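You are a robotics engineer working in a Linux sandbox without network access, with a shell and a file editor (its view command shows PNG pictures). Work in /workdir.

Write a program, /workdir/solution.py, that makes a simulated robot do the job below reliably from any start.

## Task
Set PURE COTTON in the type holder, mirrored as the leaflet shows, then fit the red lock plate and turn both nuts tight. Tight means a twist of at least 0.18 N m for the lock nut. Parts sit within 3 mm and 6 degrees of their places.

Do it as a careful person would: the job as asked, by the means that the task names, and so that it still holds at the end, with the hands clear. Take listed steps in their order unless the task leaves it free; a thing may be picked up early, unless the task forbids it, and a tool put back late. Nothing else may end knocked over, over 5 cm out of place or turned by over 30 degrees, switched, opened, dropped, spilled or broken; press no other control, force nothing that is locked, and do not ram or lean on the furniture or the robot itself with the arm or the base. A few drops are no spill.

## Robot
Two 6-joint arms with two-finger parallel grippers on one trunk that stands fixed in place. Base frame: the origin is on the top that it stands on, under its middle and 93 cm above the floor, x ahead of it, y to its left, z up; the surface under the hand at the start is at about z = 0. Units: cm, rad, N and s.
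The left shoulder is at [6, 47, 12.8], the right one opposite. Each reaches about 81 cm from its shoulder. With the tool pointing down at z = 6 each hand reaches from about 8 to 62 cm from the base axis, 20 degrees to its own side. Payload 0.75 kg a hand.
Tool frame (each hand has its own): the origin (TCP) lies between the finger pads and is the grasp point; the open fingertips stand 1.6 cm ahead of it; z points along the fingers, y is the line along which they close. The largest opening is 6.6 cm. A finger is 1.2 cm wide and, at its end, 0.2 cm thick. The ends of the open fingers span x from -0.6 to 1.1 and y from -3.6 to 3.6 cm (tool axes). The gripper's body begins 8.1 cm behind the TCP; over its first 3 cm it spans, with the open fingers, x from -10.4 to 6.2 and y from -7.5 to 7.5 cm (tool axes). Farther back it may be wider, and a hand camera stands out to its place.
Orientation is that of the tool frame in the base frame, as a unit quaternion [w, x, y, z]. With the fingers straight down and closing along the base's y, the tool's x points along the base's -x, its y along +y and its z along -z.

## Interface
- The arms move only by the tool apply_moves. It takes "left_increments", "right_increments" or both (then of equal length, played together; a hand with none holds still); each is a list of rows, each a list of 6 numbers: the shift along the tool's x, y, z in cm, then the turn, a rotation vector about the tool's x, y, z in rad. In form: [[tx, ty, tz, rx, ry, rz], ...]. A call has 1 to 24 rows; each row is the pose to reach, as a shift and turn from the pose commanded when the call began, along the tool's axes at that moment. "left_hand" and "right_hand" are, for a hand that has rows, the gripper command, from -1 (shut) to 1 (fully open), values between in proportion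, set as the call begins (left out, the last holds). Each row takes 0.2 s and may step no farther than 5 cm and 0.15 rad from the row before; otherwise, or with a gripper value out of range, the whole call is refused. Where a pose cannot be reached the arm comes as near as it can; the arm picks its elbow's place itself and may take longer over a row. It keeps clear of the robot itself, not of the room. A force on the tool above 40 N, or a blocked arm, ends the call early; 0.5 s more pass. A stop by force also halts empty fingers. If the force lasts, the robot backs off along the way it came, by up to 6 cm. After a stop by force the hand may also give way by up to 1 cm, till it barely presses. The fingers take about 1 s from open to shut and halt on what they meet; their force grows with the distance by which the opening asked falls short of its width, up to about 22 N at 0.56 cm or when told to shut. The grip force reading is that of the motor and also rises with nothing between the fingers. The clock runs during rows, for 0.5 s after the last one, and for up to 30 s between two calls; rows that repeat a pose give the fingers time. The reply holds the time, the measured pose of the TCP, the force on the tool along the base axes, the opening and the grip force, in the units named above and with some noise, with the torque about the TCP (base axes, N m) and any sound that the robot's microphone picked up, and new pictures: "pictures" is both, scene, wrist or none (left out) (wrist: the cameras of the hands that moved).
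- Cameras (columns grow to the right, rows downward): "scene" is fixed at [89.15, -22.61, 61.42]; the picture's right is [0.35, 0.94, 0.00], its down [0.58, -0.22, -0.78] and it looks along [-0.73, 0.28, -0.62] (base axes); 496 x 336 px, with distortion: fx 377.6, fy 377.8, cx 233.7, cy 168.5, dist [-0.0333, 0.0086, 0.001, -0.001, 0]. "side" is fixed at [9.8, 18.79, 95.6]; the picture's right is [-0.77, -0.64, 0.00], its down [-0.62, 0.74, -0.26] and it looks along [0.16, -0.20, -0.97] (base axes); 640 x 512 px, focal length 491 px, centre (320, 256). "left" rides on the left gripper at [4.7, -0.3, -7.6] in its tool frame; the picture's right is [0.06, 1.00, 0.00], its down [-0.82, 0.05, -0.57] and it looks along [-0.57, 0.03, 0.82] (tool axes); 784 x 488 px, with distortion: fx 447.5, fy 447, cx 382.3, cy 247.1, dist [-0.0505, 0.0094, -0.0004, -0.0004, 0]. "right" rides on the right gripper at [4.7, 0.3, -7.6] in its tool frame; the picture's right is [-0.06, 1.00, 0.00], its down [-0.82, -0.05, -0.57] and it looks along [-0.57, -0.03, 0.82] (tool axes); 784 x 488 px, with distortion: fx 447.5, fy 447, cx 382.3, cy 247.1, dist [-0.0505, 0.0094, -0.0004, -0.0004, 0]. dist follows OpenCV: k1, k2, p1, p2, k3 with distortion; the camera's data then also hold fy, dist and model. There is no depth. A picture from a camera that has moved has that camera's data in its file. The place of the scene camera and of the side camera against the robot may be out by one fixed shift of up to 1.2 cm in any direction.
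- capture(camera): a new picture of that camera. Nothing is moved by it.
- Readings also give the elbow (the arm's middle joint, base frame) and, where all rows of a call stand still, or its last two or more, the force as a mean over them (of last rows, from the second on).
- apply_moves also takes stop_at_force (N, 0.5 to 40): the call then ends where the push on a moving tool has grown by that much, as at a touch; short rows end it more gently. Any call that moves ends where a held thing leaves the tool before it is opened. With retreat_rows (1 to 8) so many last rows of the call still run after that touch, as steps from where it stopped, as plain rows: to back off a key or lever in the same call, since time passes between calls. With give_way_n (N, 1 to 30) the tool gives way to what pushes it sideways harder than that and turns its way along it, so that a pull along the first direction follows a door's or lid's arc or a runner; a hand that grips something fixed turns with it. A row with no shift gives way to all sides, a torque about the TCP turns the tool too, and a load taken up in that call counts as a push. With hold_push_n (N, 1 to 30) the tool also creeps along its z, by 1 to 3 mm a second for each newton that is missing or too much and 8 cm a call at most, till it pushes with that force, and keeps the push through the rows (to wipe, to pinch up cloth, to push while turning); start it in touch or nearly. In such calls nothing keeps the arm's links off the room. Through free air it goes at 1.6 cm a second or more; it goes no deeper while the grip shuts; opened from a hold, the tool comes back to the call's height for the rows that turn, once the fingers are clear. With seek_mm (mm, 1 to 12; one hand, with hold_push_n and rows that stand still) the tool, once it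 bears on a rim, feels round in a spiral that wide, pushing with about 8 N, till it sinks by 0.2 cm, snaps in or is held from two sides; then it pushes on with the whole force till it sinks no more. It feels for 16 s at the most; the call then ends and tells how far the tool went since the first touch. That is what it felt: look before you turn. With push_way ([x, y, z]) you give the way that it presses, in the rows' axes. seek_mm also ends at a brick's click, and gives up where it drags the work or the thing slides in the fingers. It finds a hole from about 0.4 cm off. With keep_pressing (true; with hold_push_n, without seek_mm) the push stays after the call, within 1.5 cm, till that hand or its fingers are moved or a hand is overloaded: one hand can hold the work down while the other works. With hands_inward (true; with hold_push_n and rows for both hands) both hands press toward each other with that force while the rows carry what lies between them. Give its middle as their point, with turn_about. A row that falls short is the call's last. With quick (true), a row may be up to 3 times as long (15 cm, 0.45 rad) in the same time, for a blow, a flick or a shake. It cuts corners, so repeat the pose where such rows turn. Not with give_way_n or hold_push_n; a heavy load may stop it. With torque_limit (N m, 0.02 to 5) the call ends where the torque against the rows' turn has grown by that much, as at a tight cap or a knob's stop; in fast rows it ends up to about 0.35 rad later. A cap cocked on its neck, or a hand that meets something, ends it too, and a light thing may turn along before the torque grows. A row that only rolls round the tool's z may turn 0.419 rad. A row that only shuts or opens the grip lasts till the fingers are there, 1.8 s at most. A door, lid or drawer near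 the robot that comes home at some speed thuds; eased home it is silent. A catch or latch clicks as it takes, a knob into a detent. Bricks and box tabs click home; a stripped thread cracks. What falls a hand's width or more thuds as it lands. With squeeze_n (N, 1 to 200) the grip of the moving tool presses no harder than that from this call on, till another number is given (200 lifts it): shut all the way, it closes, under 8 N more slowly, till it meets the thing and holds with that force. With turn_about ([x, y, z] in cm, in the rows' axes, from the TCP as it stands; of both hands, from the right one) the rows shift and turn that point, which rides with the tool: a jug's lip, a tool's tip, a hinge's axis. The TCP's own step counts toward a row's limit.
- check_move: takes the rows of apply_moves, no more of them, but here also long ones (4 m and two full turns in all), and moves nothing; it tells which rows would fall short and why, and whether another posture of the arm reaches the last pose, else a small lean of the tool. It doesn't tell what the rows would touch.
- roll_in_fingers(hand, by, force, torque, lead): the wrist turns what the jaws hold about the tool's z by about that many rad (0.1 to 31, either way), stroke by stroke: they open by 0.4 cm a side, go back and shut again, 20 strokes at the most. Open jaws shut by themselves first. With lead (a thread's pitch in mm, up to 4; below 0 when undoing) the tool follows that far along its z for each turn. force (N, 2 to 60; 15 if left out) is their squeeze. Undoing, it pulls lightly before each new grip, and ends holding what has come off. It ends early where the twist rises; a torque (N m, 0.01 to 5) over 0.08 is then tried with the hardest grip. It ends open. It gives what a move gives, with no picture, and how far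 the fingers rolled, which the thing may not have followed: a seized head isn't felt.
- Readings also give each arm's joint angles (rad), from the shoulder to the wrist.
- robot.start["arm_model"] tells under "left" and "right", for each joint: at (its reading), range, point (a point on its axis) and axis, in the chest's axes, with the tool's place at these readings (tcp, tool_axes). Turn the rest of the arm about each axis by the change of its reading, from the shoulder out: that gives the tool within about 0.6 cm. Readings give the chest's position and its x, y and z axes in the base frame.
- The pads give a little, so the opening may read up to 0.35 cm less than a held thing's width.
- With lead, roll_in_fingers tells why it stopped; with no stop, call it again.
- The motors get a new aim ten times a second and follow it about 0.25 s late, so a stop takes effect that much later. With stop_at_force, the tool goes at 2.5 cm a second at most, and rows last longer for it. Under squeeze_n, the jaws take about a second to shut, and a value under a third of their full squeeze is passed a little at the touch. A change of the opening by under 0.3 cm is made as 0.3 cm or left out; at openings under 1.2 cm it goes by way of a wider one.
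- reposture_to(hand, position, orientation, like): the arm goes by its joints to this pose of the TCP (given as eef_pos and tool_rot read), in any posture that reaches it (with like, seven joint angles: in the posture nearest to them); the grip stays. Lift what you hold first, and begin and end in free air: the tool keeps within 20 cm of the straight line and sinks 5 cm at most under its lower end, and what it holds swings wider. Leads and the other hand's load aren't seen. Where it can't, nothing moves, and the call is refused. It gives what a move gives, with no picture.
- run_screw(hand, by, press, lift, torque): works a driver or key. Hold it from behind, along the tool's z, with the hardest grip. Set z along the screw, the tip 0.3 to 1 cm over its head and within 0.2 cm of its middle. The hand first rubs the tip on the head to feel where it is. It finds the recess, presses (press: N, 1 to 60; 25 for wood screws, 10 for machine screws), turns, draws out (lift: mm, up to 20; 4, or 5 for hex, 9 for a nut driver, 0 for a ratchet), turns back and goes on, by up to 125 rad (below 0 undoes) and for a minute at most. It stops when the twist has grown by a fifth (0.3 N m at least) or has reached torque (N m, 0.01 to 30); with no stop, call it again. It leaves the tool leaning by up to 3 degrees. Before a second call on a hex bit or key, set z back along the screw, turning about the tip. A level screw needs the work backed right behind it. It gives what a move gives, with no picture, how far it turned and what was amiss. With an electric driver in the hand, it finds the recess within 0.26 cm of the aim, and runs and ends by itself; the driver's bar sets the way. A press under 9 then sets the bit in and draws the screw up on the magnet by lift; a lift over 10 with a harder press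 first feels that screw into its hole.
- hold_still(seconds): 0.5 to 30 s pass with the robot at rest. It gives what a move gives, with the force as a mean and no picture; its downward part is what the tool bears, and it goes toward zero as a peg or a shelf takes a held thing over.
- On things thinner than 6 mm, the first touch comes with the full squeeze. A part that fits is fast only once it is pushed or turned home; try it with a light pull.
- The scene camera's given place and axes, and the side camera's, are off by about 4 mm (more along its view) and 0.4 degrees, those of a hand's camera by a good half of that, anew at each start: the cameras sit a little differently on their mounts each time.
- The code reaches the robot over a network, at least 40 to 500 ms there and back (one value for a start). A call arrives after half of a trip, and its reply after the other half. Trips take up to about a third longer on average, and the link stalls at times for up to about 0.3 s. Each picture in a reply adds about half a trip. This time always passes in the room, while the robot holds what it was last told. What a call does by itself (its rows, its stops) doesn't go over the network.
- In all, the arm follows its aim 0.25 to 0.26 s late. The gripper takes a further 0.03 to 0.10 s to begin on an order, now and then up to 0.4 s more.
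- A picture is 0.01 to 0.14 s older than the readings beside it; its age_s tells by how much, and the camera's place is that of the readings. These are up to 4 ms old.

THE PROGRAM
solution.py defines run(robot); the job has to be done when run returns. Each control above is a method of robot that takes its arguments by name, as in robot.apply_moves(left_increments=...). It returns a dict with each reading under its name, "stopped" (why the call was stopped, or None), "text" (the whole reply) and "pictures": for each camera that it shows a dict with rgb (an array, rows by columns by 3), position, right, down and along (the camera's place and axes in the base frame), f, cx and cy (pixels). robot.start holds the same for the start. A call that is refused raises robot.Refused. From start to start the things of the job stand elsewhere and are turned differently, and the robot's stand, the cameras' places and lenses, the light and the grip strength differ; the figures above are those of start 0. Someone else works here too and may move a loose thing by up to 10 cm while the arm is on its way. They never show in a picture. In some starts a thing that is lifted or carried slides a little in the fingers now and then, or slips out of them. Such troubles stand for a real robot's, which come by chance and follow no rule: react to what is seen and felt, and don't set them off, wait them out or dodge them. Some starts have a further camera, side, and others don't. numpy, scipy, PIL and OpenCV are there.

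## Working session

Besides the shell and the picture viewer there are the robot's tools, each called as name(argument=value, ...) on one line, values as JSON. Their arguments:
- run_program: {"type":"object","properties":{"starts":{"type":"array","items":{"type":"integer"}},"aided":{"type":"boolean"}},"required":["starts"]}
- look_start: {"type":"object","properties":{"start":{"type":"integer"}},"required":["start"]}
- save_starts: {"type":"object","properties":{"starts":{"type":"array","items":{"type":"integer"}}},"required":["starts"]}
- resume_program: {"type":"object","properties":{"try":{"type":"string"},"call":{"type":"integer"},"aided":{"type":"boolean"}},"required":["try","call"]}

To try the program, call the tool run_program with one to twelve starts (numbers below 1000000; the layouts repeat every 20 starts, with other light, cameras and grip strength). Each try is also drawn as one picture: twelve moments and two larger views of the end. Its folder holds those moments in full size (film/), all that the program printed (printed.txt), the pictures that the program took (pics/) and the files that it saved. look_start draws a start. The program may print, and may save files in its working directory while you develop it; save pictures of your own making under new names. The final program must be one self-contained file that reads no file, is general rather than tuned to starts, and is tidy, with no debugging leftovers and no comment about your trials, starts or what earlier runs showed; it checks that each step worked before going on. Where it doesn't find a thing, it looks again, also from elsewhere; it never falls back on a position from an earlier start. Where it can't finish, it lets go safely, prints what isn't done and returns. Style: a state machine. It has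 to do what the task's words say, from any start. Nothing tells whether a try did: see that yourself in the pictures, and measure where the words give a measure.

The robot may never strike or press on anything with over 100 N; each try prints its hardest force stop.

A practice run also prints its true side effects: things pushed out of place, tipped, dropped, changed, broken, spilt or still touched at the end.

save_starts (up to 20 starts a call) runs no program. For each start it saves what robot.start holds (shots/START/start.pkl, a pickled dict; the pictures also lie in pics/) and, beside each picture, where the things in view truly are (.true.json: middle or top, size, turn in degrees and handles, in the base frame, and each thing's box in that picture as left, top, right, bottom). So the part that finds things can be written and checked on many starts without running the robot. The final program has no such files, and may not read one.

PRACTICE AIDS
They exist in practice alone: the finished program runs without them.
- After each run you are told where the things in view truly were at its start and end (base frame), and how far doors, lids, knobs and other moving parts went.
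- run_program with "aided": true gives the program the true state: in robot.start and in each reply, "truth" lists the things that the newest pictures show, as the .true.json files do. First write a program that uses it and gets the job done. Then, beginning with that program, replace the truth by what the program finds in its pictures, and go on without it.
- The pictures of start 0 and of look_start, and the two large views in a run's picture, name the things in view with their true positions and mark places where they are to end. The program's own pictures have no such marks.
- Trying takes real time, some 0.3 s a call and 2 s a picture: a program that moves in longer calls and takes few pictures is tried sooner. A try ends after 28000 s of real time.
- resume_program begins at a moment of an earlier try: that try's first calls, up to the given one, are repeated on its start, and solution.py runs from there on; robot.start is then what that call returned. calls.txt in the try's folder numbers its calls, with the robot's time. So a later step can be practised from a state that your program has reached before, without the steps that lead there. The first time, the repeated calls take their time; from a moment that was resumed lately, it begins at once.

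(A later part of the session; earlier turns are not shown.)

```bash
cd /workdir; mkdir -p dev; cat > dev/summ.py <<'E'
import json,glob,pickle
for s in range(20):
    d=pickle.load(open(f'shots/{s}/start.pkl','rb'))
    print('== start',s,list(d['pictures']),d['left_eef_pos'],d['right_eef_pos'], d['chest position'])
    t=json.load(open(f'shots/{s}/pics/000_scene.true.json'))
    for th in t['things']:
        print('   ',th['name'].ljust(15),th['centre'],th['size'],th['yaw'],th['tilt'],th['foot_top_z'],{k:v for k,v in th.items() if k not in('name','centre','size','yaw','tilt','foot_top_z','box')})
E
python3 dev/summ.py
```

```text
== start 0 ['scene', 'right', 'left', 'side'] [30.2, 18.62, 26.72] [33.61, -11.23, 22.45] [0.01, -0.01, 12.81]
    type holder     [26.1, -6.6, 2.7] [17.8, 9.2, 3.1] 83.0 0 [1.1, 4.2] {}
    diamond type    [20.3, 20.9, 1.1] [2.1, 2.2, 2.3] 166.0 90 [0.0, 2.2] {}
    letter e type   [36.6, -12.0, 2.3] [1.6, 2.2, 2.3] -56.0 0 [1.1, 3.4] {}
    letter r type   [51.8, 9.3, 1.1] [1.8, 2.2, 2.3] 84.0 90 [0.0, 2.2] {}
    letter u type   [35.3, -7.8, 2.3] [2.0, 2.2, 2.3] 149.0 0 [1.1, 3.4] {}
    letter p type   [43.5, 14.7, 2.3] [1.7, 2.2, 2.3] -13.0 0 [1.1, 3.4] {}
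    diamond type    [34.8, 2.5, 2.3] [2.1, 2.2, 2.3] 118.0 0 [1.1, 3.4] {}
    letter n type   [34.4, 7.8, 2.3] [1.9, 2.2, 2.3] -156.0 0 [1.1, 3.4] {}
    letter o type   [21.1, 13.5, 2.3] [2.0, 2.2, 2.3] 174.0 0 [1.1, 3.4] {}
    letter t type   [46.6, -23.5, 2.3] [1.7, 2.2, 2.3] 113.0 0 [1.1, 3.4] {}
    letter t type   [27.5, 14.6, 2.3] [1.7, 2.2, 2.3] 131.0 0 [1.1, 3.4] {}
    letter o type   [38.7, -25.2, 2.3] [2.0, 2.2, 2.3] 28.0 0 [1.1, 3.4] {}
    letter c type   [17.5, -0.8, 2.3] [1.8, 2.2, 2.3] 150.0 0 [1.1, 3.4] {}
    lock plate      [46.0, 1.1, 1.6] [5.2, 9.0, 0.9] 17.0 0 [1.1, 2.0] {}
    lock nut        [45.2, -8.9, 1.8] [2.5, 2.5, 1.3] -105.0 0 [1.1, 2.4] {}
    lock nut        [32.2, -23.1, 1.8] [2.5, 2.5, 1.3] 40.0 0 [1.1, 2.4] {}
== start 1 ['scene', 'right', 'left', 'side'] [32.47, 14.3, 25.35] [34.21, -9.17, 24.7] [0.0, 0.01, 12.79]
    type holder     [34.0, 0.6, 2.7] [17.8, 9.2, 3.1] -90.0 0 [1.1, 4.2] {}
    diamond type    [46.0, 18.9, 2.3] [2.1, 2.2, 2.3] -52.0 0 [1.1, 3.4] {}
    letter e type   [43.3, -9.3, 2.3] [1.6, 2.2, 2.3] -107.0 0 [1.1, 3.4] {}
    letter r type   [18.5, 4.8, 0.9] [1.8, 2.2, 2.3] -109.0 90 [0.0, 1.8] {}
    letter u type   [49.9, -18.8, 2.3] [2.0, 2.2, 2.3] -112.0 0 [1.1, 3.4] {}
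    letter p type   [23.4, 1.7, 2.3] [1.7, 2.2, 2.3] 53.0 0 [1.1, 3.4] {}
    diamond type    [44.0, 13.6, 2.3] [2.1, 2.2, 2.3] 39.0 0 [1.1, 3.4] {}
    letter n type   [51.5, 9.1, 2.3] [1.9, 2.2, 2.3] 13.0 0 [1.1, 3.4] {}
    letter o type   [49.5, -8.1, 2.3] [2.0, 2.2, 2.3] -76.0 0 [1.1, 3.4] {}
    letter t type   [53.6, -2.9, 2.3] [1.7, 2.2, 2.3] 85.0 0 [1.1, 3.4] {}
    letter t type   [35.7, 14.5, 2.3] [1.7, 2.2, 2.3] 171.0 0 [1.1, 3.4] {}
    letter o type   [23.4, -16.4, 2.3] [2.0, 2.2, 2.3] 175.0 0 [1.1, 3.4] {}
    letter c type   [23.3, 13.4, 2.3] [1.8, 2.2, 2.3] -160.0 0 [1.1, 3.4] {}
    lock plate      [44.5, 1.7, 1.6] [5.2, 9.0, 0.9] 90.0 0 [1.1, 2.0] {}
    lock nut        [34.3, -20.7, 1.8] [2.5, 2.5, 1.3] 2.0 0 [1.1, 2.4] {}
    lock nut        [23.8, -6.4, 1.8] [2.5, 2.5, 1.3] -126.0 0 [1.1, 2.4] {}
== start 2 ['scene', 'right', 'left', 'side'] [28.27, 6.59, 27.47] [30.2, -18.5, 25.56] [0.0, 0.01, 12.8]
    type holder     [21.8, 0.4, 2.7] [17.8, 9.2, 3.1] 98.0 0 [1.1, 4.2] {}
    diamond type    [38.2, -7.9, 2.3] [2.1, 2.2, 2.3] -51.0 0 [1.1, 3.4] {}
    letter e type   [31.1, -14.8, 2.3] [1.6, 2.2, 2.3] 51.0 0 [1.1, 3.4] {}
    letter r type   [41.2, -2.2, 2.3] [1.8, 2.2, 2.3] 49.0 0 [1.1, 3.4] {}
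    letter u type   [24.7, -13.8, 2.3] [2.0, 2.2, 2.3] -61.0 0 [1.1, 3.4] {}
    letter p type   [49.2, -3.9, 2.3] [1.7, 2.2, 2.3] 126.0 0 [1.1, 3.4] {}
    diamond type    [48.5, -17.4, 2.3] [2.1, 2.2, 2.3] -128.0 0 [1.1, 3.4] {}
    letter n type   [45.5, 0.2, 2.3] [1.9, 2.2, 2.3] 80.0 0 [1.1, 3.4] {}
    letter o type   [46.9, 15.2, 2.3] [2.0, 2.2, 2.3] 38.0 0 [1.1, 3.4] {}
    letter t type   [52.1, -9.2, 2.3] [1.7, 2.2, 2.3] 162.0 0 [1.1, 3.4] {}
    letter t type   [34.1, -7.8, 2.3] [1.7, 2.2, 2.3] -54.0 0 [1.1, 3.4] {}
    letter o type   [22.0, -18.1, 2.3] [2.0, 2.2, 2.3] 58.0 0 [1.1, 3.4] {}
    letter c type   [30.7, 18.2, 2.3] [1.8, 2.2, 2.3] -70.0 0 [1.1, 3.4] {}
    lock plate      [36.1, 6.5, 1.6] [5.2, 9.0, 0.9] -94.0 0 [1.1, 2.0] {}
    lock nut        [39.8, 19.2, 1.8] [2.5, 2.5, 1.3] 119.0 0 [1.1, 2.4] {}
    lock nut        [49.4, 21.2, 1.8] [2.5, 2.5, 1.3] 128.0 0 [1.1, 2.4] {}
== start 3 ['scene', 'right', 'left', 'side'] [32.3, 14.58, 22.53] [32.67, -13.87, 25.13] [-0.0, 0.01, 12.79]
    type holder     [32.8, 5.9, 2.7] [17.8, 9.2, 3.1] -176.0 0 [1.1, 4.2] {}
    diamond type    [42.1, -8.1, 2.3] [2.1, 2.2, 2.3] -175.0 0 [1.1, 3.4] {}
    letter e type   [37.8, -2.1, 2.3] [1.6, 2.2, 2.3] 109.0 0 [1.1, 3.4] {}
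    letter r type   [46.7, 1.0, 2.3] [1.8, 2.2, 2.3] -140.0 0 [1.1, 3.4] {}
    letter u type   [50.7, -15.7, 2.3] [2.0, 2.2, 2.3] 120.0 0 [1.1, 3.4] {}
    letter p type   [35.5, -13.7, 2.3] [1.7, 2.2, 2.3] -105.0 0 [1.1, 3.4] {}
    diamond type    [43.9, -18.7, 2.3] [2.1, 2.2, 2.3] -26.0 0 [1.1, 3.4] {}
    letter n type   [28.8, -22.3, 2.3] [1.9, 2.2, 2.3] -68.0 0 [1.1, 3.4] {}
    letter o type   [22.9, 17.5, 2.3] [2.0, 2.2, 2.3] 115.0 0 [1.1, 3.4] {}
    letter t type   [18.4, -20.8, 0.8] [1.7, 2.2, 2.3] -177.0 90 [0.0, 1.7] {}
    letter t type   [18.4, 24.3, 1.1] [1.7, 2.2, 2.3] -111.0 90 [0.0, 2.2] {}
    letter o type   [51.3, 4.1, 2.3] [2.0, 2.2, 2.3] -103.0 0 [1.1, 3.4] {}
    letter c type   [30.8, -10.8, 2.3] [1.8, 2.2, 2.3] 162.0 0 [1.1, 3.4] {}
    lock plate      [50.4, 11.6, 1.6] [5.2, 9.0, 0.9] -99.0 0 [1.1, 2.0] {}
    lock nut        [48.0, -9.7, 1.8] [2.5, 2.5, 1.3] 46.0 0 [1.1, 2.4] {}
    lock nut        [20.1, 6.5, 1.1] [2.5, 2.5, 1.3] -137.0 43 [-0.5, 2.8] {}
== start 4 ['scene', 'right', 'left', 'side'] [32.26, 14.75, 22.42] [34.12, -9.39, 22.32] [0.02, 0.01, 12.79]
    type holder     [34.0, 0.6, 2.7] [17.8, 9.2, 3.1] -90.0 0 [1.1, 4.2] {}
    diamond type    [42.1, 13.5, 2.3] [2.1, 2.2, 2.3] 96.0 0 [1.1, 3.4] {}
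    letter e type   [23.6, -25.5, 1.1] [1.6, 2.2, 2.3] 0.0 90 [0.0, 2.2] {}
    letter r type   [36.3, 17.5, 2.3] [1.8, 2.2, 2.3] -102.0 0 [1.1, 3.4] {}
    letter u type   [22.0, -14.4, 2.3] [2.0, 2.2, 2.3] -19.0 0 [1.1, 3.4] {}
    letter p type   [49.9, -16.6, 2.3] [1.7, 2.2, 2.3] -38.0 0 [1.1, 3.4] {}
    diamond type    [45.2, -13.2, 2.3] [2.1, 2.2, 2.3] -139.0 0 [1.1, 3.4] {}
    letter n type   [44.5, -18.7, 2.3] [1.9, 2.2, 2.3] -13.0 0 [1.1, 3.4] {}
    letter o type   [45.6, 21.5, 2.3] [2.0, 2.2, 2.3] 110.0 0 [1.1, 3.4] {}
    letter t type   [43.7, 4.4, 2.3] [1.7, 2.2, 2.3] 45.0 0 [1.1, 3.4] {}
    letter t type   [50.7, 15.8, 2.3] [1.7, 2.2, 2.3] 161.0 0 [1.1, 3.4] {}
    letter o type   [24.4, -8.2, 2.3] [2.0, 2.2, 2.3] 164.0 0 [1.1, 3.4] {}
    letter c type   [34.5, -12.8, 2.3] [1.8, 2.2, 2.3] -118.0 0 [1.1, 3.4] {}
    lock plate      [20.2, 22.2, 1.3] [5.2, 9.0, 0.9] -6.0 19 [-0.1, 2.7] {}
    lock nut        [26.3, -4.2, 1.8] [2.5, 2.5, 1.3] -96.0 0 [1.1, 2.4] {}
    lock nut        [24.2, 7.0, 1.8] [2.5, 2.5, 1.3] -100.0 0 [1.1, 2.4] {}
== start 5 ['scene', 'right', 'left', 'side'] [28.67, 4.49, 26.34] [29.37, -19.87, 27.37] [0.01, 0.02, 12.81]
    type holder     [29.0, -4.4, 2.7] [17.8, 9.2, 3.1] -90.0 0 [1.1, 4.2] {}
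    diamond type    [42.3, 17.7, 2.3] [2.1, 2.2, 2.3] -155.0 0 [1.1, 3.4] {}
    letter e type   [48.5, -11.3, 2.3] [1.6, 2.2, 2.3] 129.0 0 [1.1, 3.4] {}
    letter r type   [31.7, 9.6, 2.3] [1.8, 2.2, 2.3] -21.0 0 [1.1, 3.4] {}
    letter u type   [25.8, -21.8, 2.3] [2.0, 2.2, 2.3] -22.0 0 [1.1, 3.4] {}
    letter p type   [47.7, 10.0, 2.3] [1.7, 2.2, 2.3] 25.0 0 [1.1, 3.4] {}
    diamond type    [38.3, -13.4, 2.3] [2.1, 2.2, 2.3] 162.0 0 [1.1, 3.4] {}
    letter n type   [16.5, -24.9, 2.3] [1.9, 2.2, 2.3] -161.0 0 [1.1, 3.4] {}
    letter o type   [13.9, 5.6, 1.0] [2.0, 2.2, 2.3] 149.0 90 [0.0, 2.1] {}
    letter t type   [18.1, -15.6, 2.3] [1.7, 2.2, 2.3] -175.0 0 [1.1, 3.4] {}
    letter t type   [18.4, 0.0, 2.3] [1.7, 2.2, 2.3] -38.0 0 [1.1, 3.4] {}
    letter o type   [22.8, 13.7, 2.3] [2.0, 2.2, 2.3] -78.0 0 [1.1, 3.4] {}
    letter c type   [41.1, 11.4, 2.3] [1.8, 2.2, 2.3] 107.0 0 [1.1, 3.4] {}
    lock plate      [40.1, 1.4, 1.6] [5.2, 9.0, 0.9] -95.0 0 [1.1, 2.0] {}
    lock nut        [32.4, 14.1, 1.8] [2.5, 2.5, 1.3] 43.0 0 [1.1, 2.4] {}
    lock nut        [47.3, -2.7, 1.8] [2.5, 2.5, 1.3] 178.0 0 [1.1, 2.4] {}
== start 6 ['scene', 'right', 'left', 'side'] [33.75, 10.82, 22.46] [36.21, -20.81, 22.57] [0.01, 0.01, 12.81]
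    type holder     [39.1, -6.1, 2.7] [17.8, 9.2, 3.1] -96.0 0 [1.1, 4.2] {}
    diamond type    [23.8, -0.7, 2.3] [2.1, 2.2, 2.3] 30.0 0 [1.1, 3.4] {}
    letter e type   [52.3, -16.7, 2.3] [1.6, 2.2, 2.3] -24.0 0 [1.1, 3.4] {}
    letter r type   [29.0, 19.2, 2.3] [1.8, 2.2, 2.3] 39.0 0 [1.1, 3.4] {}
    letter u type   [23.1, -21.8, 2.3] [2.0, 2.2, 2.3] -14.0 0 [1.1, 3.4] {}
    letter p type   [55.9, -5.9, 0.9] [1.7, 2.2, 2.3] 72.0 90 [0.0, 1.7] {}
    diamond type    [47.7, -11.4, 2.3] [2.1, 2.2, 2.3] 97.0 0 [1.1, 3.4] {}
    letter n type   [18.3, -17.0, 1.1] [1.9, 2.2, 2.3] -70.0 90 [0.0, 2.2] {}
    letter o type   [42.3, 9.9, 2.3] [2.0, 2.2, 2.3] -62.0 0 [1.1, 3.4] {}
    letter t type   [30.6, -10.9, 2.3] [1.7, 2.2, 2.3] -31.0 0 [1.1, 3.4] {}
    letter t type   [33.4, 14.3, 2.3] [1.7, 2.2, 2.3] 66.0 0 [1.1, 3.4] {}
    letter o type   [49.1, -6.2, 2.3] [2.0, 2.2, 2.3] 123.0 0 [1.1, 3.4] {}
    letter c type   [26.1, 5.8, 2.3] [1.8, 2.2, 2.3] 113.0 0 [1.1, 3.4] {}
    lock plate      [50.9, 10.3, 1.6] [5.2, 9.0, 0.9] 177.0 0 [1.1, 2.0] {}
    lock nut        [43.9, 20.6, 1.8] [2.5, 2.5, 1.3] 98.0 0 [1.1, 2.4] {}
    lock nut        [48.6, 19.3, 1.8] [2.5, 2.5, 1.3] -154.0 0 [1.1, 2.4] {}
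== start 7 ['scene', 'right', 'left', 'side'] [33.84, 10.47, 22.37] [32.58, -13.87, 22.38] [0.02, 0.01, 12.8]
    type holder     [29.0, -4.4, 2.7] [17.8, 9.2, 3.1] -90.0 0 [1.1, 4.2] {}
    diamond type    [18.1, 0.7, 2.3] [2.1, 2.2, 2.3] 166.0 0 [1.1, 3.4] {}
    letter e type   [30.3, -30.0, 0.8] [1.6, 2.2, 2.3] -83.0 90 [0.0, 1.6] {}
    letter r type   [13.6, 17.1, 0.9] [1.8, 2.2, 2.3] 83.0 90 [0.0, 1.8] {}
    letter u type   [41.0, -19.4, 2.3] [2.0, 2.2, 2.3] 55.0 0 [1.1, 3.4] {}
    letter p type   [19.9, 16.3, 2.3] [1.7, 2.2, 2.3] 117.0 0 [1.1, 3.4] {}
    diamond type    [35.0, -16.7, 2.3] [2.1, 2.2, 2.3] 113.0 0 [1.1, 3.4] {}
    letter n type   [20.6, -15.7, 2.3] [1.9, 2.2, 2.3] -108.0 0 [1.1, 3.4] {}
    letter o type   [40.2, -13.9, 2.3] [2.0, 2.2, 2.3] 57.0 0 [1.1, 3.4] {}
    letter t type   [39.9, -27.3, 2.3] [1.7, 2.2, 2.3] 23.0 0 [1.1, 3.4] {}
    letter t type   [47.9, 12.3, 2.3] [1.7, 2.2, 2.3] 34.0 0 [1.1, 3.4] {}
    letter o type   [18.8, 11.2, 2.3] [2.0, 2.2, 2.3] 68.0 0 [1.1, 3.4] {}
    letter c type   [39.3, 15.1, 2.3] [1.8, 2.2, 2.3] -36.0 0 [1.1, 3.4] {}
    lock plate      [27.8, 12.2, 1.6] [5.2, 9.0, 0.9] -175.0 0 [1.1, 2.0] {}
    lock nut        [37.6, -7.8, 1.8] [2.5, 2.5, 1.3] -172.0 0 [1.1, 2.4] {}
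    lock nut        [47.2, -3.4, 1.8] [2.5, 2.5, 1.3] -30.0 0 [1.1, 2.4] {}
== start 8 ['scene', 'right', 'left', 'side'] [33.94, 10.33, 22.35] [31.36, -16.55, 29.22] [-0.0, 0.01, 12.78]
    type holder     [29.0, -4.4, 2.7] [17.8, 9.2, 3.1] -90.0 0 [1.1, 4.2] {}
    diamond type    [36.9, -14.7, 2.3] [2.1, 2.2, 2.3] -7.0 0 [1.1, 3.4] {}
    letter e type   [48.2, -12.2, 2.3] [1.6, 2.2, 2.3] 42.0 0 [1.1, 3.4] {}
    letter r type   [18.3, -1.3, 2.3] [1.8, 2.2, 2.3] -72.0 0 [1.1, 3.4] {}
    letter u type   [13.2, -11.8, 1.1] [2.0, 2.2, 2.3] 77.0 90 [0.0, 2.2] {}
    letter p type   [47.1, -6.4, 2.3] [1.7, 2.2, 2.3] 63.0 0 [1.1, 3.4] {}
    diamond type    [13.3, -23.6, 1.1] [2.1, 2.2, 2.3] -119.0 90 [0.0, 2.2] {}
    letter n type   [21.9, -21.6, 2.3] [1.9, 2.2, 2.3] 129.0 0 [1.1, 3.4] {}
    letter o type   [24.7, 11.2, 2.3] [2.0, 2.2, 2.3] 47.0 0 [1.1, 3.4] {}
    letter t type   [43.1, -20.3, 2.3] [1.7, 2.2, 2.3] 56.0 0 [1.1, 3.4] {}
    letter t type   [40.5, 17.1, 2.3] [1.7, 2.2, 2.3] -101.0 0 [1.1, 3.4] {}
    letter o type   [28.8, -30.1, 1.1] [2.0, 2.2, 2.3] 148.0 90 [0.0, 2.2] {}
    letter c type   [13.4, -4.8, 0.9] [1.8, 2.2, 2.3] -176.0 90 [0.0, 1.9] {}
    lock plate      [43.0, 2.1, 1.6] [5.2, 9.0, 0.9] -54.0 0 [1.1, 2.0] {}
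    lock nut        [20.3, -11.8, 1.8] [2.5, 2.5, 1.3] 159.0 0 [1.1, 2.4] {}
    lock nut        [30.7, -23.3, 1.8] [2.5, 2.5, 1.3] 95.0 0 [1.1, 2.4] {}
== start 9 ['scene', 'right', 'left', 'side'] [33.54, 11.4, 22.47] [33.75, -10.75, 22.36] [0.01, 0.02, 12.8]
    type holder     [34.0, 0.6, 2.7] [17.8, 9.2, 3.1] -90.0 0 [1.1, 4.2] {}
    diamond type    [37.0, 19.2, 2.3] [2.1, 2.2, 2.3] 178.0 0 [1.1, 3.4] {}
    letter e type   [26.5, 1.7, 2.3] [1.6, 2.2, 2.3] 134.0 0 [1.1, 3.4] {}
    letter r type   [55.6, 12.1, 0.9] [1.8, 2.2, 2.3] -103.0 90 [0.0, 1.8] {}
    letter u type   [28.1, -15.7, 2.3] [2.0, 2.2, 2.3] 75.0 0 [1.1, 3.4] {}
    letter p type   [18.8, -9.3, 1.1] [1.7, 2.2, 2.3] -90.0 90 [0.0, 2.2] {}
    diamond type    [47.0, -21.3, 2.3] [2.1, 2.2, 2.3] 7.0 0 [1.1, 3.4] {}
    letter n type   [23.8, -6.0, 2.3] [1.9, 2.2, 2.3] 65.0 0 [1.1, 3.4] {}
    letter o type   [22.3, 1.1, 2.3] [2.0, 2.2, 2.3] 172.0 0 [1.1, 3.4] {}
    letter t type   [38.8, -21.8, 2.3] [1.7, 2.2, 2.3] 72.0 0 [1.1, 3.4] {}
    letter t type   [53.6, -0.3, 2.3] [1.7, 2.2, 2.3] 15.0 0 [1.1, 3.4] {}
    letter o type   [33.7, -21.8, 2.3] [2.0, 2.2, 2.3] 10.0 0 [1.1, 3.4] {}
    letter c type   [22.7, 20.4, 2.3] [1.8, 2.2, 2.3] 116.0 0 [1.1, 3.4] {}
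    lock plate      [45.9, 3.0, 1.6] [5.2, 9.0, 0.9] -107.0 0 [1.1, 2.0] {}
    lock nut        [31.7, 14.3, 1.8] [2.5, 2.5, 1.3] 8.0 0 [1.1, 2.4] {}
    lock nut        [35.4, -16.1, 1.8] [2.5, 2.5, 1.3] -97.0 0 [1.1, 2.4] {}
== start 10 ['scene', 'right', 'left', 'side'] [34.08, 9.78, 22.29] [30.77, -17.64, 27.26] [0.0, 0.01, 12.8]
    type holder     [29.0, -4.4, 2.7] [17.8, 9.2, 3.1] -90.0 0 [1.1, 4.2] {}
    diamond type    [17.1, 7.4, 2.3] [2.1, 2.2, 2.3] -93.0 0 [1.1, 3.4] {}
    letter e type   [28.8, -17.6, 2.3] [1.6, 2.2, 2.3] 25.0 0 [1.1, 3.4] {}
    letter r type   [41.5, 9.6, 2.3] [1.8, 2.2, 2.3] 143.0 0 [1.1, 3.4] {}
    letter u type   [39.5, -19.7, 2.3] [2.0, 2.2, 2.3] -151.0 0 [1.1, 3.4] {}
    letter p type   [28.1, 12.8, 2.3] [1.7, 2.2, 2.3] -45.0 0 [1.1, 3.4] {}
    diamond type    [21.5, -2.8, 2.3] [2.1, 2.2, 2.3] -68.0 0 [1.1, 3.4] {}
    letter n type   [45.5, -24.5, 2.3] [1.9, 2.2, 2.3] 121.0 0 [1.1, 3.4] {}
    letter o type   [46.8, 11.2, 2.3] [2.0, 2.2, 2.3] -179.0 0 [1.1, 3.4] {}
    letter t type   [44.6, -9.6, 2.3] [1.7, 2.2, 2.3] 114.0 0 [1.1, 3.4] {}
    letter t type   [18.5, 14.2, 2.3] [1.7, 2.2, 2.3] -102.0 0 [1.1, 3.4] {}
    letter o type   [38.1, -5.4, 2.3] [2.0, 2.2, 2.3] 2.0 0 [1.1, 3.4] {}
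    letter c type   [33.5, 12.0, 2.3] [1.8, 2.2, 2.3] 122.0 0 [1.1, 3.4] {}
    lock plate      [45.7, -1.8, 1.6] [5.2, 9.0, 0.9] 18.0 0 [1.1, 2.0] {}
    lock nut        [21.5, -25.7, 1.8] [2.5, 2.5, 1.3] 33.0 0 [1.1, 2.4] {}
    lock nut        [47.5, -13.9, 1.8] [2.5, 2.5, 1.3] -153.0 0 [1.1, 2.4] {}
== start 11 ['scene', 'right', 'left', 'side'] [33.37, 11.87, 22.52] [33.1, -12.55, 22.46] [-0.0, 0.01, 12.81]
    type holder     [27.4, -0.4, 2.7] [17.8, 9.2, 3.1] -76.0 0 [1.1, 4.2] {}
    diamond type    [52.1, 12.2, 2.3] [2.1, 2.2, 2.3] 94.0 0 [1.1, 3.4] {}
    letter e type   [53.6, -13.4, 2.3] [1.6, 2.2, 2.3] -40.0 0 [1.1, 3.4] {}
    letter r type   [45.8, 17.7, 2.3] [1.8, 2.2, 2.3] 18.0 0 [1.1, 3.4] {}
    letter u type   [32.8, -25.1, 1.1] [2.0, 2.2, 2.3] -22.0 90 [0.0, 2.2] {}
    letter p type   [40.1, -0.8, 2.3] [1.7, 2.2, 2.3] -83.0 0 [1.1, 3.4] {}
    diamond type    [39.5, -15.5, 2.3] [2.1, 2.2, 2.3] -74.0 0 [1.1, 3.4] {}
    letter n type   [41.5, -24.9, 1.0] [1.9, 2.2, 2.3] -27.0 90 [0.0, 1.9] {}
    letter o type   [37.4, -6.8, 2.3] [2.0, 2.2, 2.3] 47.0 0 [1.1, 3.4] {}
    letter t type   [34.8, -16.7, 2.3] [1.7, 2.2, 2.3] -104.0 0 [1.1, 3.4] {}
    letter t type   [46.6, 23.2, 2.3] [1.7, 2.2, 2.3] 97.0 0 [1.1, 3.4] {}
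    letter o type   [28.4, -14.9, 2.3] [2.0, 2.2, 2.3] 96.0 0 [1.1, 3.4] {}
    letter c type   [50.0, 17.2, 2.3] [1.8, 2.2, 2.3] -111.0 0 [1.1, 3.4] {}
    lock plate      [47.5, 5.8, 1.6] [5.2, 9.0, 0.9] 81.0 0 [1.1, 2.0] {}
    lock nut        [40.3, 20.1, 1.8] [2.5, 2.5, 1.3] 108.0 0 [1.1, 2.4] {}
    lock nut        [22.3, 11.9, 1.8] [2.5, 2.5, 1.3] -178.0 0 [1.1, 2.4] {}
== start 12 ['scene', 'right', 'left', 'side'] [30.7, 17.77, 28.76] [34.14, -9.33, 22.36] [0.0, 0.0, 12.81]
    type holder     [34.0, 0.6, 2.7] [17.8, 9.2, 3.1] -90.0 0 [1.1, 4.2] {}
    diamond type    [43.1, 5.9, 2.3] [2.1, 2.2, 2.3] -91.0 0 [1.1, 3.4] {}
    letter e type   [30.6, -11.1, 2.3] [1.6, 2.2, 2.3] 119.0 0 [1.1, 3.4] {}
    letter r type   [25.6, 17.6, 2.3] [1.8, 2.2, 2.3] 31.0 0 [1.1, 3.4] {}
    letter u type   [23.4, -15.6, 2.3] [2.0, 2.2, 2.3] -11.0 0 [1.1, 3.4] {}
    letter p type   [39.7, -14.1, 2.3] [1.7, 2.2, 2.3] -88.0 0 [1.1, 3.4] {}
    diamond type    [24.1, -7.1, 2.3] [2.1, 2.2, 2.3] -52.0 0 [1.1, 3.4] {}
    letter n type   [53.1, -5.5, 2.3] [1.9, 2.2, 2.3] 122.0 0 [1.1, 3.4] {}
    letter o type   [18.6, 13.2, 1.0] [2.0, 2.2, 2.3] 142.0 90 [0.0, 2.1] {}
    letter t type   [44.0, -18.6, 2.3] [1.7, 2.2, 2.3] 145.0 0 [1.1, 3.4] {}
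    letter t type   [26.8, 8.9, 2.3] [1.7, 2.2, 2.3] -90.0 0 [1.1, 3.4] {}
    letter o type   [45.1, -11.5, 2.3] [2.0, 2.2, 2.3] -178.0 0 [1.1, 3.4] {}
    letter c type   [25.6, -1.9, 2.3] [1.8, 2.2, 2.3] 93.0 0 [1.1, 3.4] {}
    lock plate      [46.9, 17.7, 1.6] [5.2, 9.0, 0.9] -138.0 0 [1.1, 2.0] {}
    lock nut        [29.8, 22.3, 1.8] [2.5, 2.5, 1.3] 124.0 0 [1.1, 2.4] {}
    lock nut        [22.6, 2.0, 1.8] [2.5, 2.5, 1.3] 80.0 0 [1.1, 2.4] {}
== start 13 ['scene', 'right', 'left', 'side'] [33.54, 11.44, 26.3] [33.4, -11.89, 22.45] [0.0, -0.01, 12.79]
    type holder     [25.7, -2.6, 2.7] [17.8, 9.2, 3.1] -32.0 0 [1.1, 4.2] {}
    diamond type    [17.9, 11.5, 2.3] [2.1, 2.2, 2.3] 39.0 0 [1.1, 3.4] {}
    letter e type   [22.3, -15.6, 2.3] [1.6, 2.2, 2.3] 88.0 0 [1.1, 3.4] {}
    letter r type   [20.5, -22.5, 2.3] [1.8, 2.2, 2.3] -12.0 0 [1.1, 3.4] {}
    letter u type   [31.9, -15.6, 2.3] [2.0, 2.2, 2.3] 150.0 0 [1.1, 3.4] {}
    letter p type   [43.4, -3.7, 2.3] [1.7, 2.2, 2.3] -55.0 0 [1.1, 3.4] {}
    diamond type    [31.5, -29.9, 1.1] [2.1, 2.2, 2.3] 13.0 90 [0.0, 2.2] {}
    letter n type   [48.6, -10.4, 2.3] [1.9, 2.2, 2.3] -151.0 0 [1.1, 3.4] {}
    letter o type   [48.3, 11.1, 2.3] [2.0, 2.2, 2.3] -2.0 0 [1.1, 3.4] {}
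    letter t type   [19.6, -26.5, 2.3] [1.7, 2.2, 2.3] 159.0 0 [1.1, 3.4] {}
    letter t type   [27.0, 18.1, 2.3] [1.7, 2.2, 2.3] -154.0 0 [1.1, 3.4] {}
    letter o type   [43.9, -24.9, 2.3] [2.0, 2.2, 2.3] -114.0 0 [1.1, 3.4] {}
    letter c type   [37.2, 10.5, 2.3] [1.8, 2.2, 2.3] 103.0 0 [1.1, 3.4] {}
    lock plate      [42.0, 2.5, 1.6] [5.2, 9.0, 0.9] -90.0 0 [1.1, 2.0] {}
    lock nut        [45.6, -20.0, 1.8] [2.5, 2.5, 1.3] 175.0 0 [1.1, 2.4] {}
    lock nut        [41.6, 11.9, 1.8] [2.5, 2.5, 1.3] 146.0 0 [1.1, 2.4] {}
== start 14 ['scene', 'right', 'left', 'side'] [31.15, 16.9, 25.88] [34.59, -7.71, 22.41] [-0.01, -0.01, 12.81]
    type holder     [27.4, -3.6, 2.7] [17.8, 9.2, 3.1] -26.0 0 [1.1, 4.2] {}
    diamond type    [18.6, 21.0, 1.0] [2.1, 2.2, 2.3] 156.0 90 [0.0, 2.1] {}
    letter e type   [46.0, -18.2, 2.3] [1.6, 2.2, 2.3] -28.0 0 [1.1, 3.4] {}
    letter r type   [30.5, 25.8, 0.9] [1.8, 2.2, 2.3] 63.0 90 [0.0, 1.8] {}
    letter u type   [28.6, 10.6, 2.3] [2.0, 2.2, 2.3] 99.0 0 [1.1, 3.4] {}
    letter p type   [51.7, -1.0, 2.3] [1.7, 2.2, 2.3] 76.0 0 [1.1, 3.4] {}
    diamond type    [46.3, -13.8, 2.3] [2.1, 2.2, 2.3] 90.0 0 [1.1, 3.4] {}
    letter n type   [40.9, -24.8, 1.0] [1.9, 2.2, 2.3] 71.0 90 [0.0, 1.9] {}
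    letter o type   [47.8, 13.0, 2.3] [2.0, 2.2, 2.3] 28.0 0 [1.1, 3.4] {}
    letter t type   [42.6, -7.3, 2.3] [1.7, 2.2, 2.3] 52.0 0 [1.1, 3.4] {}
    letter t type   [50.1, 16.9, 2.3] [1.7, 2.2, 2.3] -13.0 0 [1.1, 3.4] {}
    letter o type   [42.7, 1.1, 2.3] [2.0, 2.2, 2.3] 72.0 0 [1.1, 3.4] {}
    letter c type   [36.0, 21.3, 2.3] [1.8, 2.2, 2.3] 177.0 0 [1.1, 3.4] {}
    lock plate      [21.2, 10.3, 1.6] [5.2, 9.0, 0.9] 2.0 0 [1.1, 2.0] {}
    lock nut        [38.2, 11.3, 1.8] [2.5, 2.5, 1.3] -55.0 0 [1.1, 2.4] {}
    lock nut        [52.7, 9.2, 1.8] [2.5, 2.5, 1.3] -176.0 0 [1.1, 2.4] {}
== start 15 ['scene', 'right', 'left', 'side'] [32.96, 13.05, 26.22] [32.87, -13.04, 22.48] [-0.01, -0.01, 12.8]
    type holder     [27.6, -5.3, 2.7] [17.8, 9.2, 3.1] -88.0 0 [1.1, 4.2] {}
    diamond type    [42.7, 14.9, 2.3] [2.1, 2.2, 2.3] -149.0 0 [1.1, 3.4] {}
    letter e type   [16.6, -23.9, 2.3] [1.6, 2.2, 2.3] 36.0 0 [1.1, 3.4] {}
    letter r type   [27.9, 16.1, 2.3] [1.8, 2.2, 2.3] -169.0 0 [1.1, 3.4] {}
    letter u type   [44.0, 8.0, 2.3] [2.0, 2.2, 2.3] 149.0 0 [1.1, 3.4] {}
    letter p type   [28.0, -20.5, 2.3] [1.7, 2.2, 2.3] 44.0 0 [1.1, 3.4] {}
    diamond type    [43.9, -4.2, 2.3] [2.1, 2.2, 2.3] 70.0 0 [1.1, 3.4] {}
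    letter n type   [35.8, -24.1, 2.3] [1.9, 2.2, 2.3] 69.0 0 [1.1, 3.4] {}
    letter o type   [22.8, 17.3, 2.3] [2.0, 2.2, 2.3] 143.0 0 [1.1, 3.4] {}
    letter t type   [46.5, -9.9, 2.3] [1.7, 2.2, 2.3] 55.0 0 [1.1, 3.4] {}
    letter t type   [16.3, 13.5, 2.3] [1.7, 2.2, 2.3] 178.0 0 [1.1, 3.4] {}
    letter o type   [16.2, 7.6, 2.3] [2.0, 2.2, 2.3] -135.0 0 [1.1, 3.4] {}
    letter c type   [13.8, -11.7, 0.9] [1.8, 2.2, 2.3] -19.0 90 [0.0, 1.9] {}
    lock plate      [42.0, 2.5, 1.6] [5.2, 9.0, 0.9] -90.0 0 [1.1, 2.0] {}
    lock nut        [35.1, -8.2, 1.8] [2.5, 2.5, 1.3] 89.0 0 [1.1, 2.4] {}
    lock nut        [37.9, -12.8, 1.8] [2.5, 2.5, 1.3] -59.0 0 [1.1, 2.4] {}
== start 16 ['scene', 'right', 'left', 'side'] [32.14, 14.94, 22.48] [33.24, -12.06, 22.33] [-0.01, 0.01, 12.79]
    type holder     [34.0, 0.6, 2.7] [17.8, 9.2, 3.1] -90.0 0 [1.1, 4.2] {}
    diamond type    [22.2, 1.1, 2.3] [2.1, 2.2, 2.3] 92.0 0 [1.1, 3.4] {}
    letter e type   [22.0, 7.1, 2.3] [1.6, 2.2, 2.3] -176.0 0 [1.1, 3.4] {}
    letter r type   [43.0, -2.7, 2.3] [1.8, 2.2, 2.3] -131.0 0 [1.1, 3.4] {}
    letter u type   [45.9, -21.3, 2.3] [2.0, 2.2, 2.3] -104.0 0 [1.1, 3.4] {}
    letter p type   [26.3, 10.5, 2.3] [1.7, 2.2, 2.3] 154.0 0 [1.1, 3.4] {}
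    diamond type    [26.1, -12.3, 2.3] [2.1, 2.2, 2.3] 87.0 0 [1.1, 3.4] {}
    letter n type   [18.9, -16.6, 1.0] [1.9, 2.2, 2.3] 111.0 90 [0.0, 1.9] {}
    letter o type   [36.5, 16.6, 2.3] [2.0, 2.2, 2.3] -63.0 0 [1.1, 3.4] {}
    letter t type   [41.7, -10.1, 2.3] [1.7, 2.2, 2.3] -133.0 0 [1.1, 3.4] {}
    letter t type   [52.2, 18.5, 2.3] [1.7, 2.2, 2.3] 29.0 0 [1.1, 3.4] {}
    letter o type   [28.8, -21.5, 2.3] [2.0, 2.2, 2.3] 164.0 0 [1.1, 3.4] {}
    letter c type   [47.5, 12.6, 2.3] [1.8, 2.2, 2.3] -176.0 0 [1.1, 3.4] {}
    lock plate      [47.0, 7.5, 1.6] [5.2, 9.0, 0.9] -90.0 0 [1.1, 2.0] {}
    lock nut        [28.1, 19.6, 1.8] [2.5, 2.5, 1.3] 141.0 0 [1.1, 2.4] {}
    lock nut        [52.1, -5.2, 1.8] [2.5, 2.5, 1.3] 171.0 0 [1.1, 2.4] {}
== start 17 ['scene', 'right', 'left', 'side'] [34.19, 9.21, 22.44] [30.03, -18.81, 28.73] [0.01, -0.0, 12.81]
    type holder     [23.5, -1.5, 2.7] [17.8, 9.2, 3.1] -99.0 0 [1.1, 4.2] {}
    diamond type    [42.1, -2.0, 2.3] [2.1, 2.2, 2.3] -27.0 0 [1.1, 3.4] {}
    letter e type   [33.5, -3.6, 2.3] [1.6, 2.2, 2.3] 52.0 0 [1.1, 3.4] {}
    letter r type   [41.3, 18.7, 2.3] [1.8, 2.2, 2.3] -167.0 0 [1.1, 3.4] {}
    letter u type   [33.0, -25.1, 1.1] [2.0, 2.2, 2.3] -9.0 90 [0.0, 2.2] {}
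    letter p type   [25.9, 26.0, 0.9] [1.7, 2.2, 2.3] -106.0 90 [0.0, 1.7] {}
    diamond type    [46.3, -21.2, 2.3] [2.1, 2.2, 2.3] -114.0 0 [1.1, 3.4] {}
    letter n type   [51.5, -15.3, 2.3] [1.9, 2.2, 2.3] 123.0 0 [1.1, 3.4] {}
    letter o type   [49.7, 16.8, 2.3] [2.0, 2.2, 2.3] 85.0 0 [1.1, 3.4] {}
    letter t type   [39.1, -25.2, 0.8] [1.7, 2.2, 2.3] 2.0 90 [0.0, 1.7] {}
    letter t type   [32.4, 13.9, 2.3] [1.7, 2.2, 2.3] -161.0 0 [1.1, 3.4] {}
    letter o type   [39.7, 2.0, 2.3] [2.0, 2.2, 2.3] 78.0 0 [1.1, 3.4] {}
    letter c type   [39.8, 9.8, 2.3] [1.8, 2.2, 2.3] 139.0 0 [1.1, 3.4] {}
    lock plate      [47.0, 7.5, 1.6] [5.2, 9.0, 0.9] -90.0 0 [1.1, 2.0] {}
    lock nut        [53.7, -4.6, 1.8] [2.5, 2.5, 1.3] 13.0 0 [1.1, 2.4] {}
    lock nut        [45.6, -16.6, 1.8] [2.5, 2.5, 1.3] -75.0 0 [1.1, 2.4] {}
== start 18 ['scene', 'right', 'left', 'side'] [32.5, 13.99, 22.56] [33.49, -11.35, 22.49] [0.01, -0.01, 12.8]
    type holder     [35.9, -2.3, 2.7] [17.8, 9.2, 3.1] 85.0 0 [1.1, 4.2] {}
    diamond type    [39.8, 10.5, 2.3] [2.1, 2.2, 2.3] 116.0 0 [1.1, 3.4] {}
    letter e type   [37.5, -21.3, 2.3] [1.6, 2.2, 2.3] 170.0 0 [1.1, 3.4] {}
    letter r type   [18.6, 18.6, 0.9] [1.8, 2.2, 2.3] 23.0 90 [0.0, 1.8] {}
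    letter u type   [44.7, -18.1, 2.3] [2.0, 2.2, 2.3] 157.0 0 [1.1, 3.4] {}
    letter p type   [18.6, -0.7, 0.9] [1.7, 2.2, 2.3] 114.0 90 [0.0, 1.7] {}
    diamond type    [22.4, -15.4, 2.3] [2.1, 2.2, 2.3] -46.0 0 [1.1, 3.4] {}
    letter n type   [23.7, 4.8, 2.3] [1.9, 2.2, 2.3] -125.0 0 [1.1, 3.4] {}
    letter o type   [44.0, -10.2, 2.3] [2.0, 2.2, 2.3] -127.0 0 [1.1, 3.4] {}
    letter t type   [51.7, 0.4, 2.3] [1.7, 2.2, 2.3] 70.0 0 [1.1, 3.4] {}
    letter t type   [30.0, 14.7, 2.3] [1.7, 2.2, 2.3] 168.0 0 [1.1, 3.4] {}
    letter o type   [48.5, -15.1, 2.3] [2.0, 2.2, 2.3] -15.0 0 [1.1, 3.4] {}
    letter c type   [43.8, 19.0, 2.3] [1.8, 2.2, 2.3] 19.0 0 [1.1, 3.4] {}
    lock plate      [50.5, 6.3, 1.6] [5.2, 9.0, 0.9] -88.0 0 [1.1, 2.0] {}
    lock nut        [23.7, 15.3, 1.8] [2.5, 2.5, 1.3] -97.0 0 [1.1, 2.4] {}
    lock nut        [53.1, 15.1, 1.8] [2.5, 2.5, 1.3] 94.0 0 [1.1, 2.4] {}
== start 19 ['scene', 'right', 'left', 'side'] [32.57, 14.0, 22.44] [34.51, -8.04, 22.36] [-0.01, -0.01, 12.81]
    type holder     [29.0, -4.4, 2.7] [17.8, 9.2, 3.1] -90.0 0 [1.1, 4.2] {}
    diamond type    [47.8, 3.0, 2.3] [2.1, 2.2, 2.3] 31.0 0 [1.1, 3.4] {}
    letter e type   [42.2, -21.5, 2.3] [1.6, 2.2, 2.3] -95.0 0 [1.1, 3.4] {}
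    letter r type   [24.2, -19.8, 2.3] [1.8, 2.2, 2.3] 17.0 0 [1.1, 3.4] {}
    letter u type   [19.6, -9.3, 2.3] [2.0, 2.2, 2.3] -67.0 0 [1.1, 3.4] {}
    letter p type   [20.3, 8.2, 2.3] [1.7, 2.2, 2.3] 3.0 0 [1.1, 3.4] {}
    diamond type    [47.8, -19.3, 2.3] [2.1, 2.2, 2.3] -26.0 0 [1.1, 3.4] {}
    letter n type   [45.3, -2.0, 2.3] [1.9, 2.2, 2.3] -44.0 0 [1.1, 3.4] {}
    letter o type   [13.3, 3.8, 1.1] [2.0, 2.2, 2.3] 109.0 90 [0.0, 2.2] {}
    letter t type   [36.3, -22.7, 2.3] [1.7, 2.2, 2.3] 89.0 0 [1.1, 3.4] {}
    letter t type   [16.5, 15.3, 2.3] [1.7, 2.2, 2.3] 76.0 0 [1.1, 3.4] {}
    letter o type   [19.5, -15.6, 2.3] [2.0, 2.2, 2.3] 123.0 0 [1.1, 3.4] {}
    letter c type   [19.5, 3.3, 2.3] [1.8, 2.2, 2.3] 51.0 0 [1.1, 3.4] {}
    lock plate      [43.0, 14.9, 1.6] [5.2, 9.0, 0.9] -98.0 0 [1.1, 2.0] {}
    lock nut        [44.5, -6.0, 1.8] [2.5, 2.5, 1.3] -179.0 0 [1.1, 2.4] {}
    lock nut        [41.1, -0.7, 1.8] [2.5, 2.5, 1.3] -166.0 0 [1.1, 2.4] {}
```

```bash
cd /workdir; cat > dev/mont.py <<'E'
import cv2,pickle,sys,numpy as np
def load(s): return pickle.load(open(f'/workdir/shots/{s}/start.pkl','rb'))
if __name__=='__main__':
    cam=sys.argv[1]; ss=[int(x) for x in sys.argv[3:]]
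    ims=[load(s)['pictures'][cam]['rgb'][:,:,::-1] for s in ss]
    while len(ims)%2: ims.append(ims[0]*0)
    rows=[np.hstack(ims[i:i+2]) for i in range(0,len(ims),2)]
    cv2.imwrite(sys.argv[2],np.vstack(rows))
E
mkdir -p view; python3 dev/mont.py side view/a.png 0 1 2 3;python3 dev/mont.py right view/b.png 0 1 2 3; python3 dev/mont.py scene view/c.png 0 1 2 3 4 5
```

```text
(no output)
```

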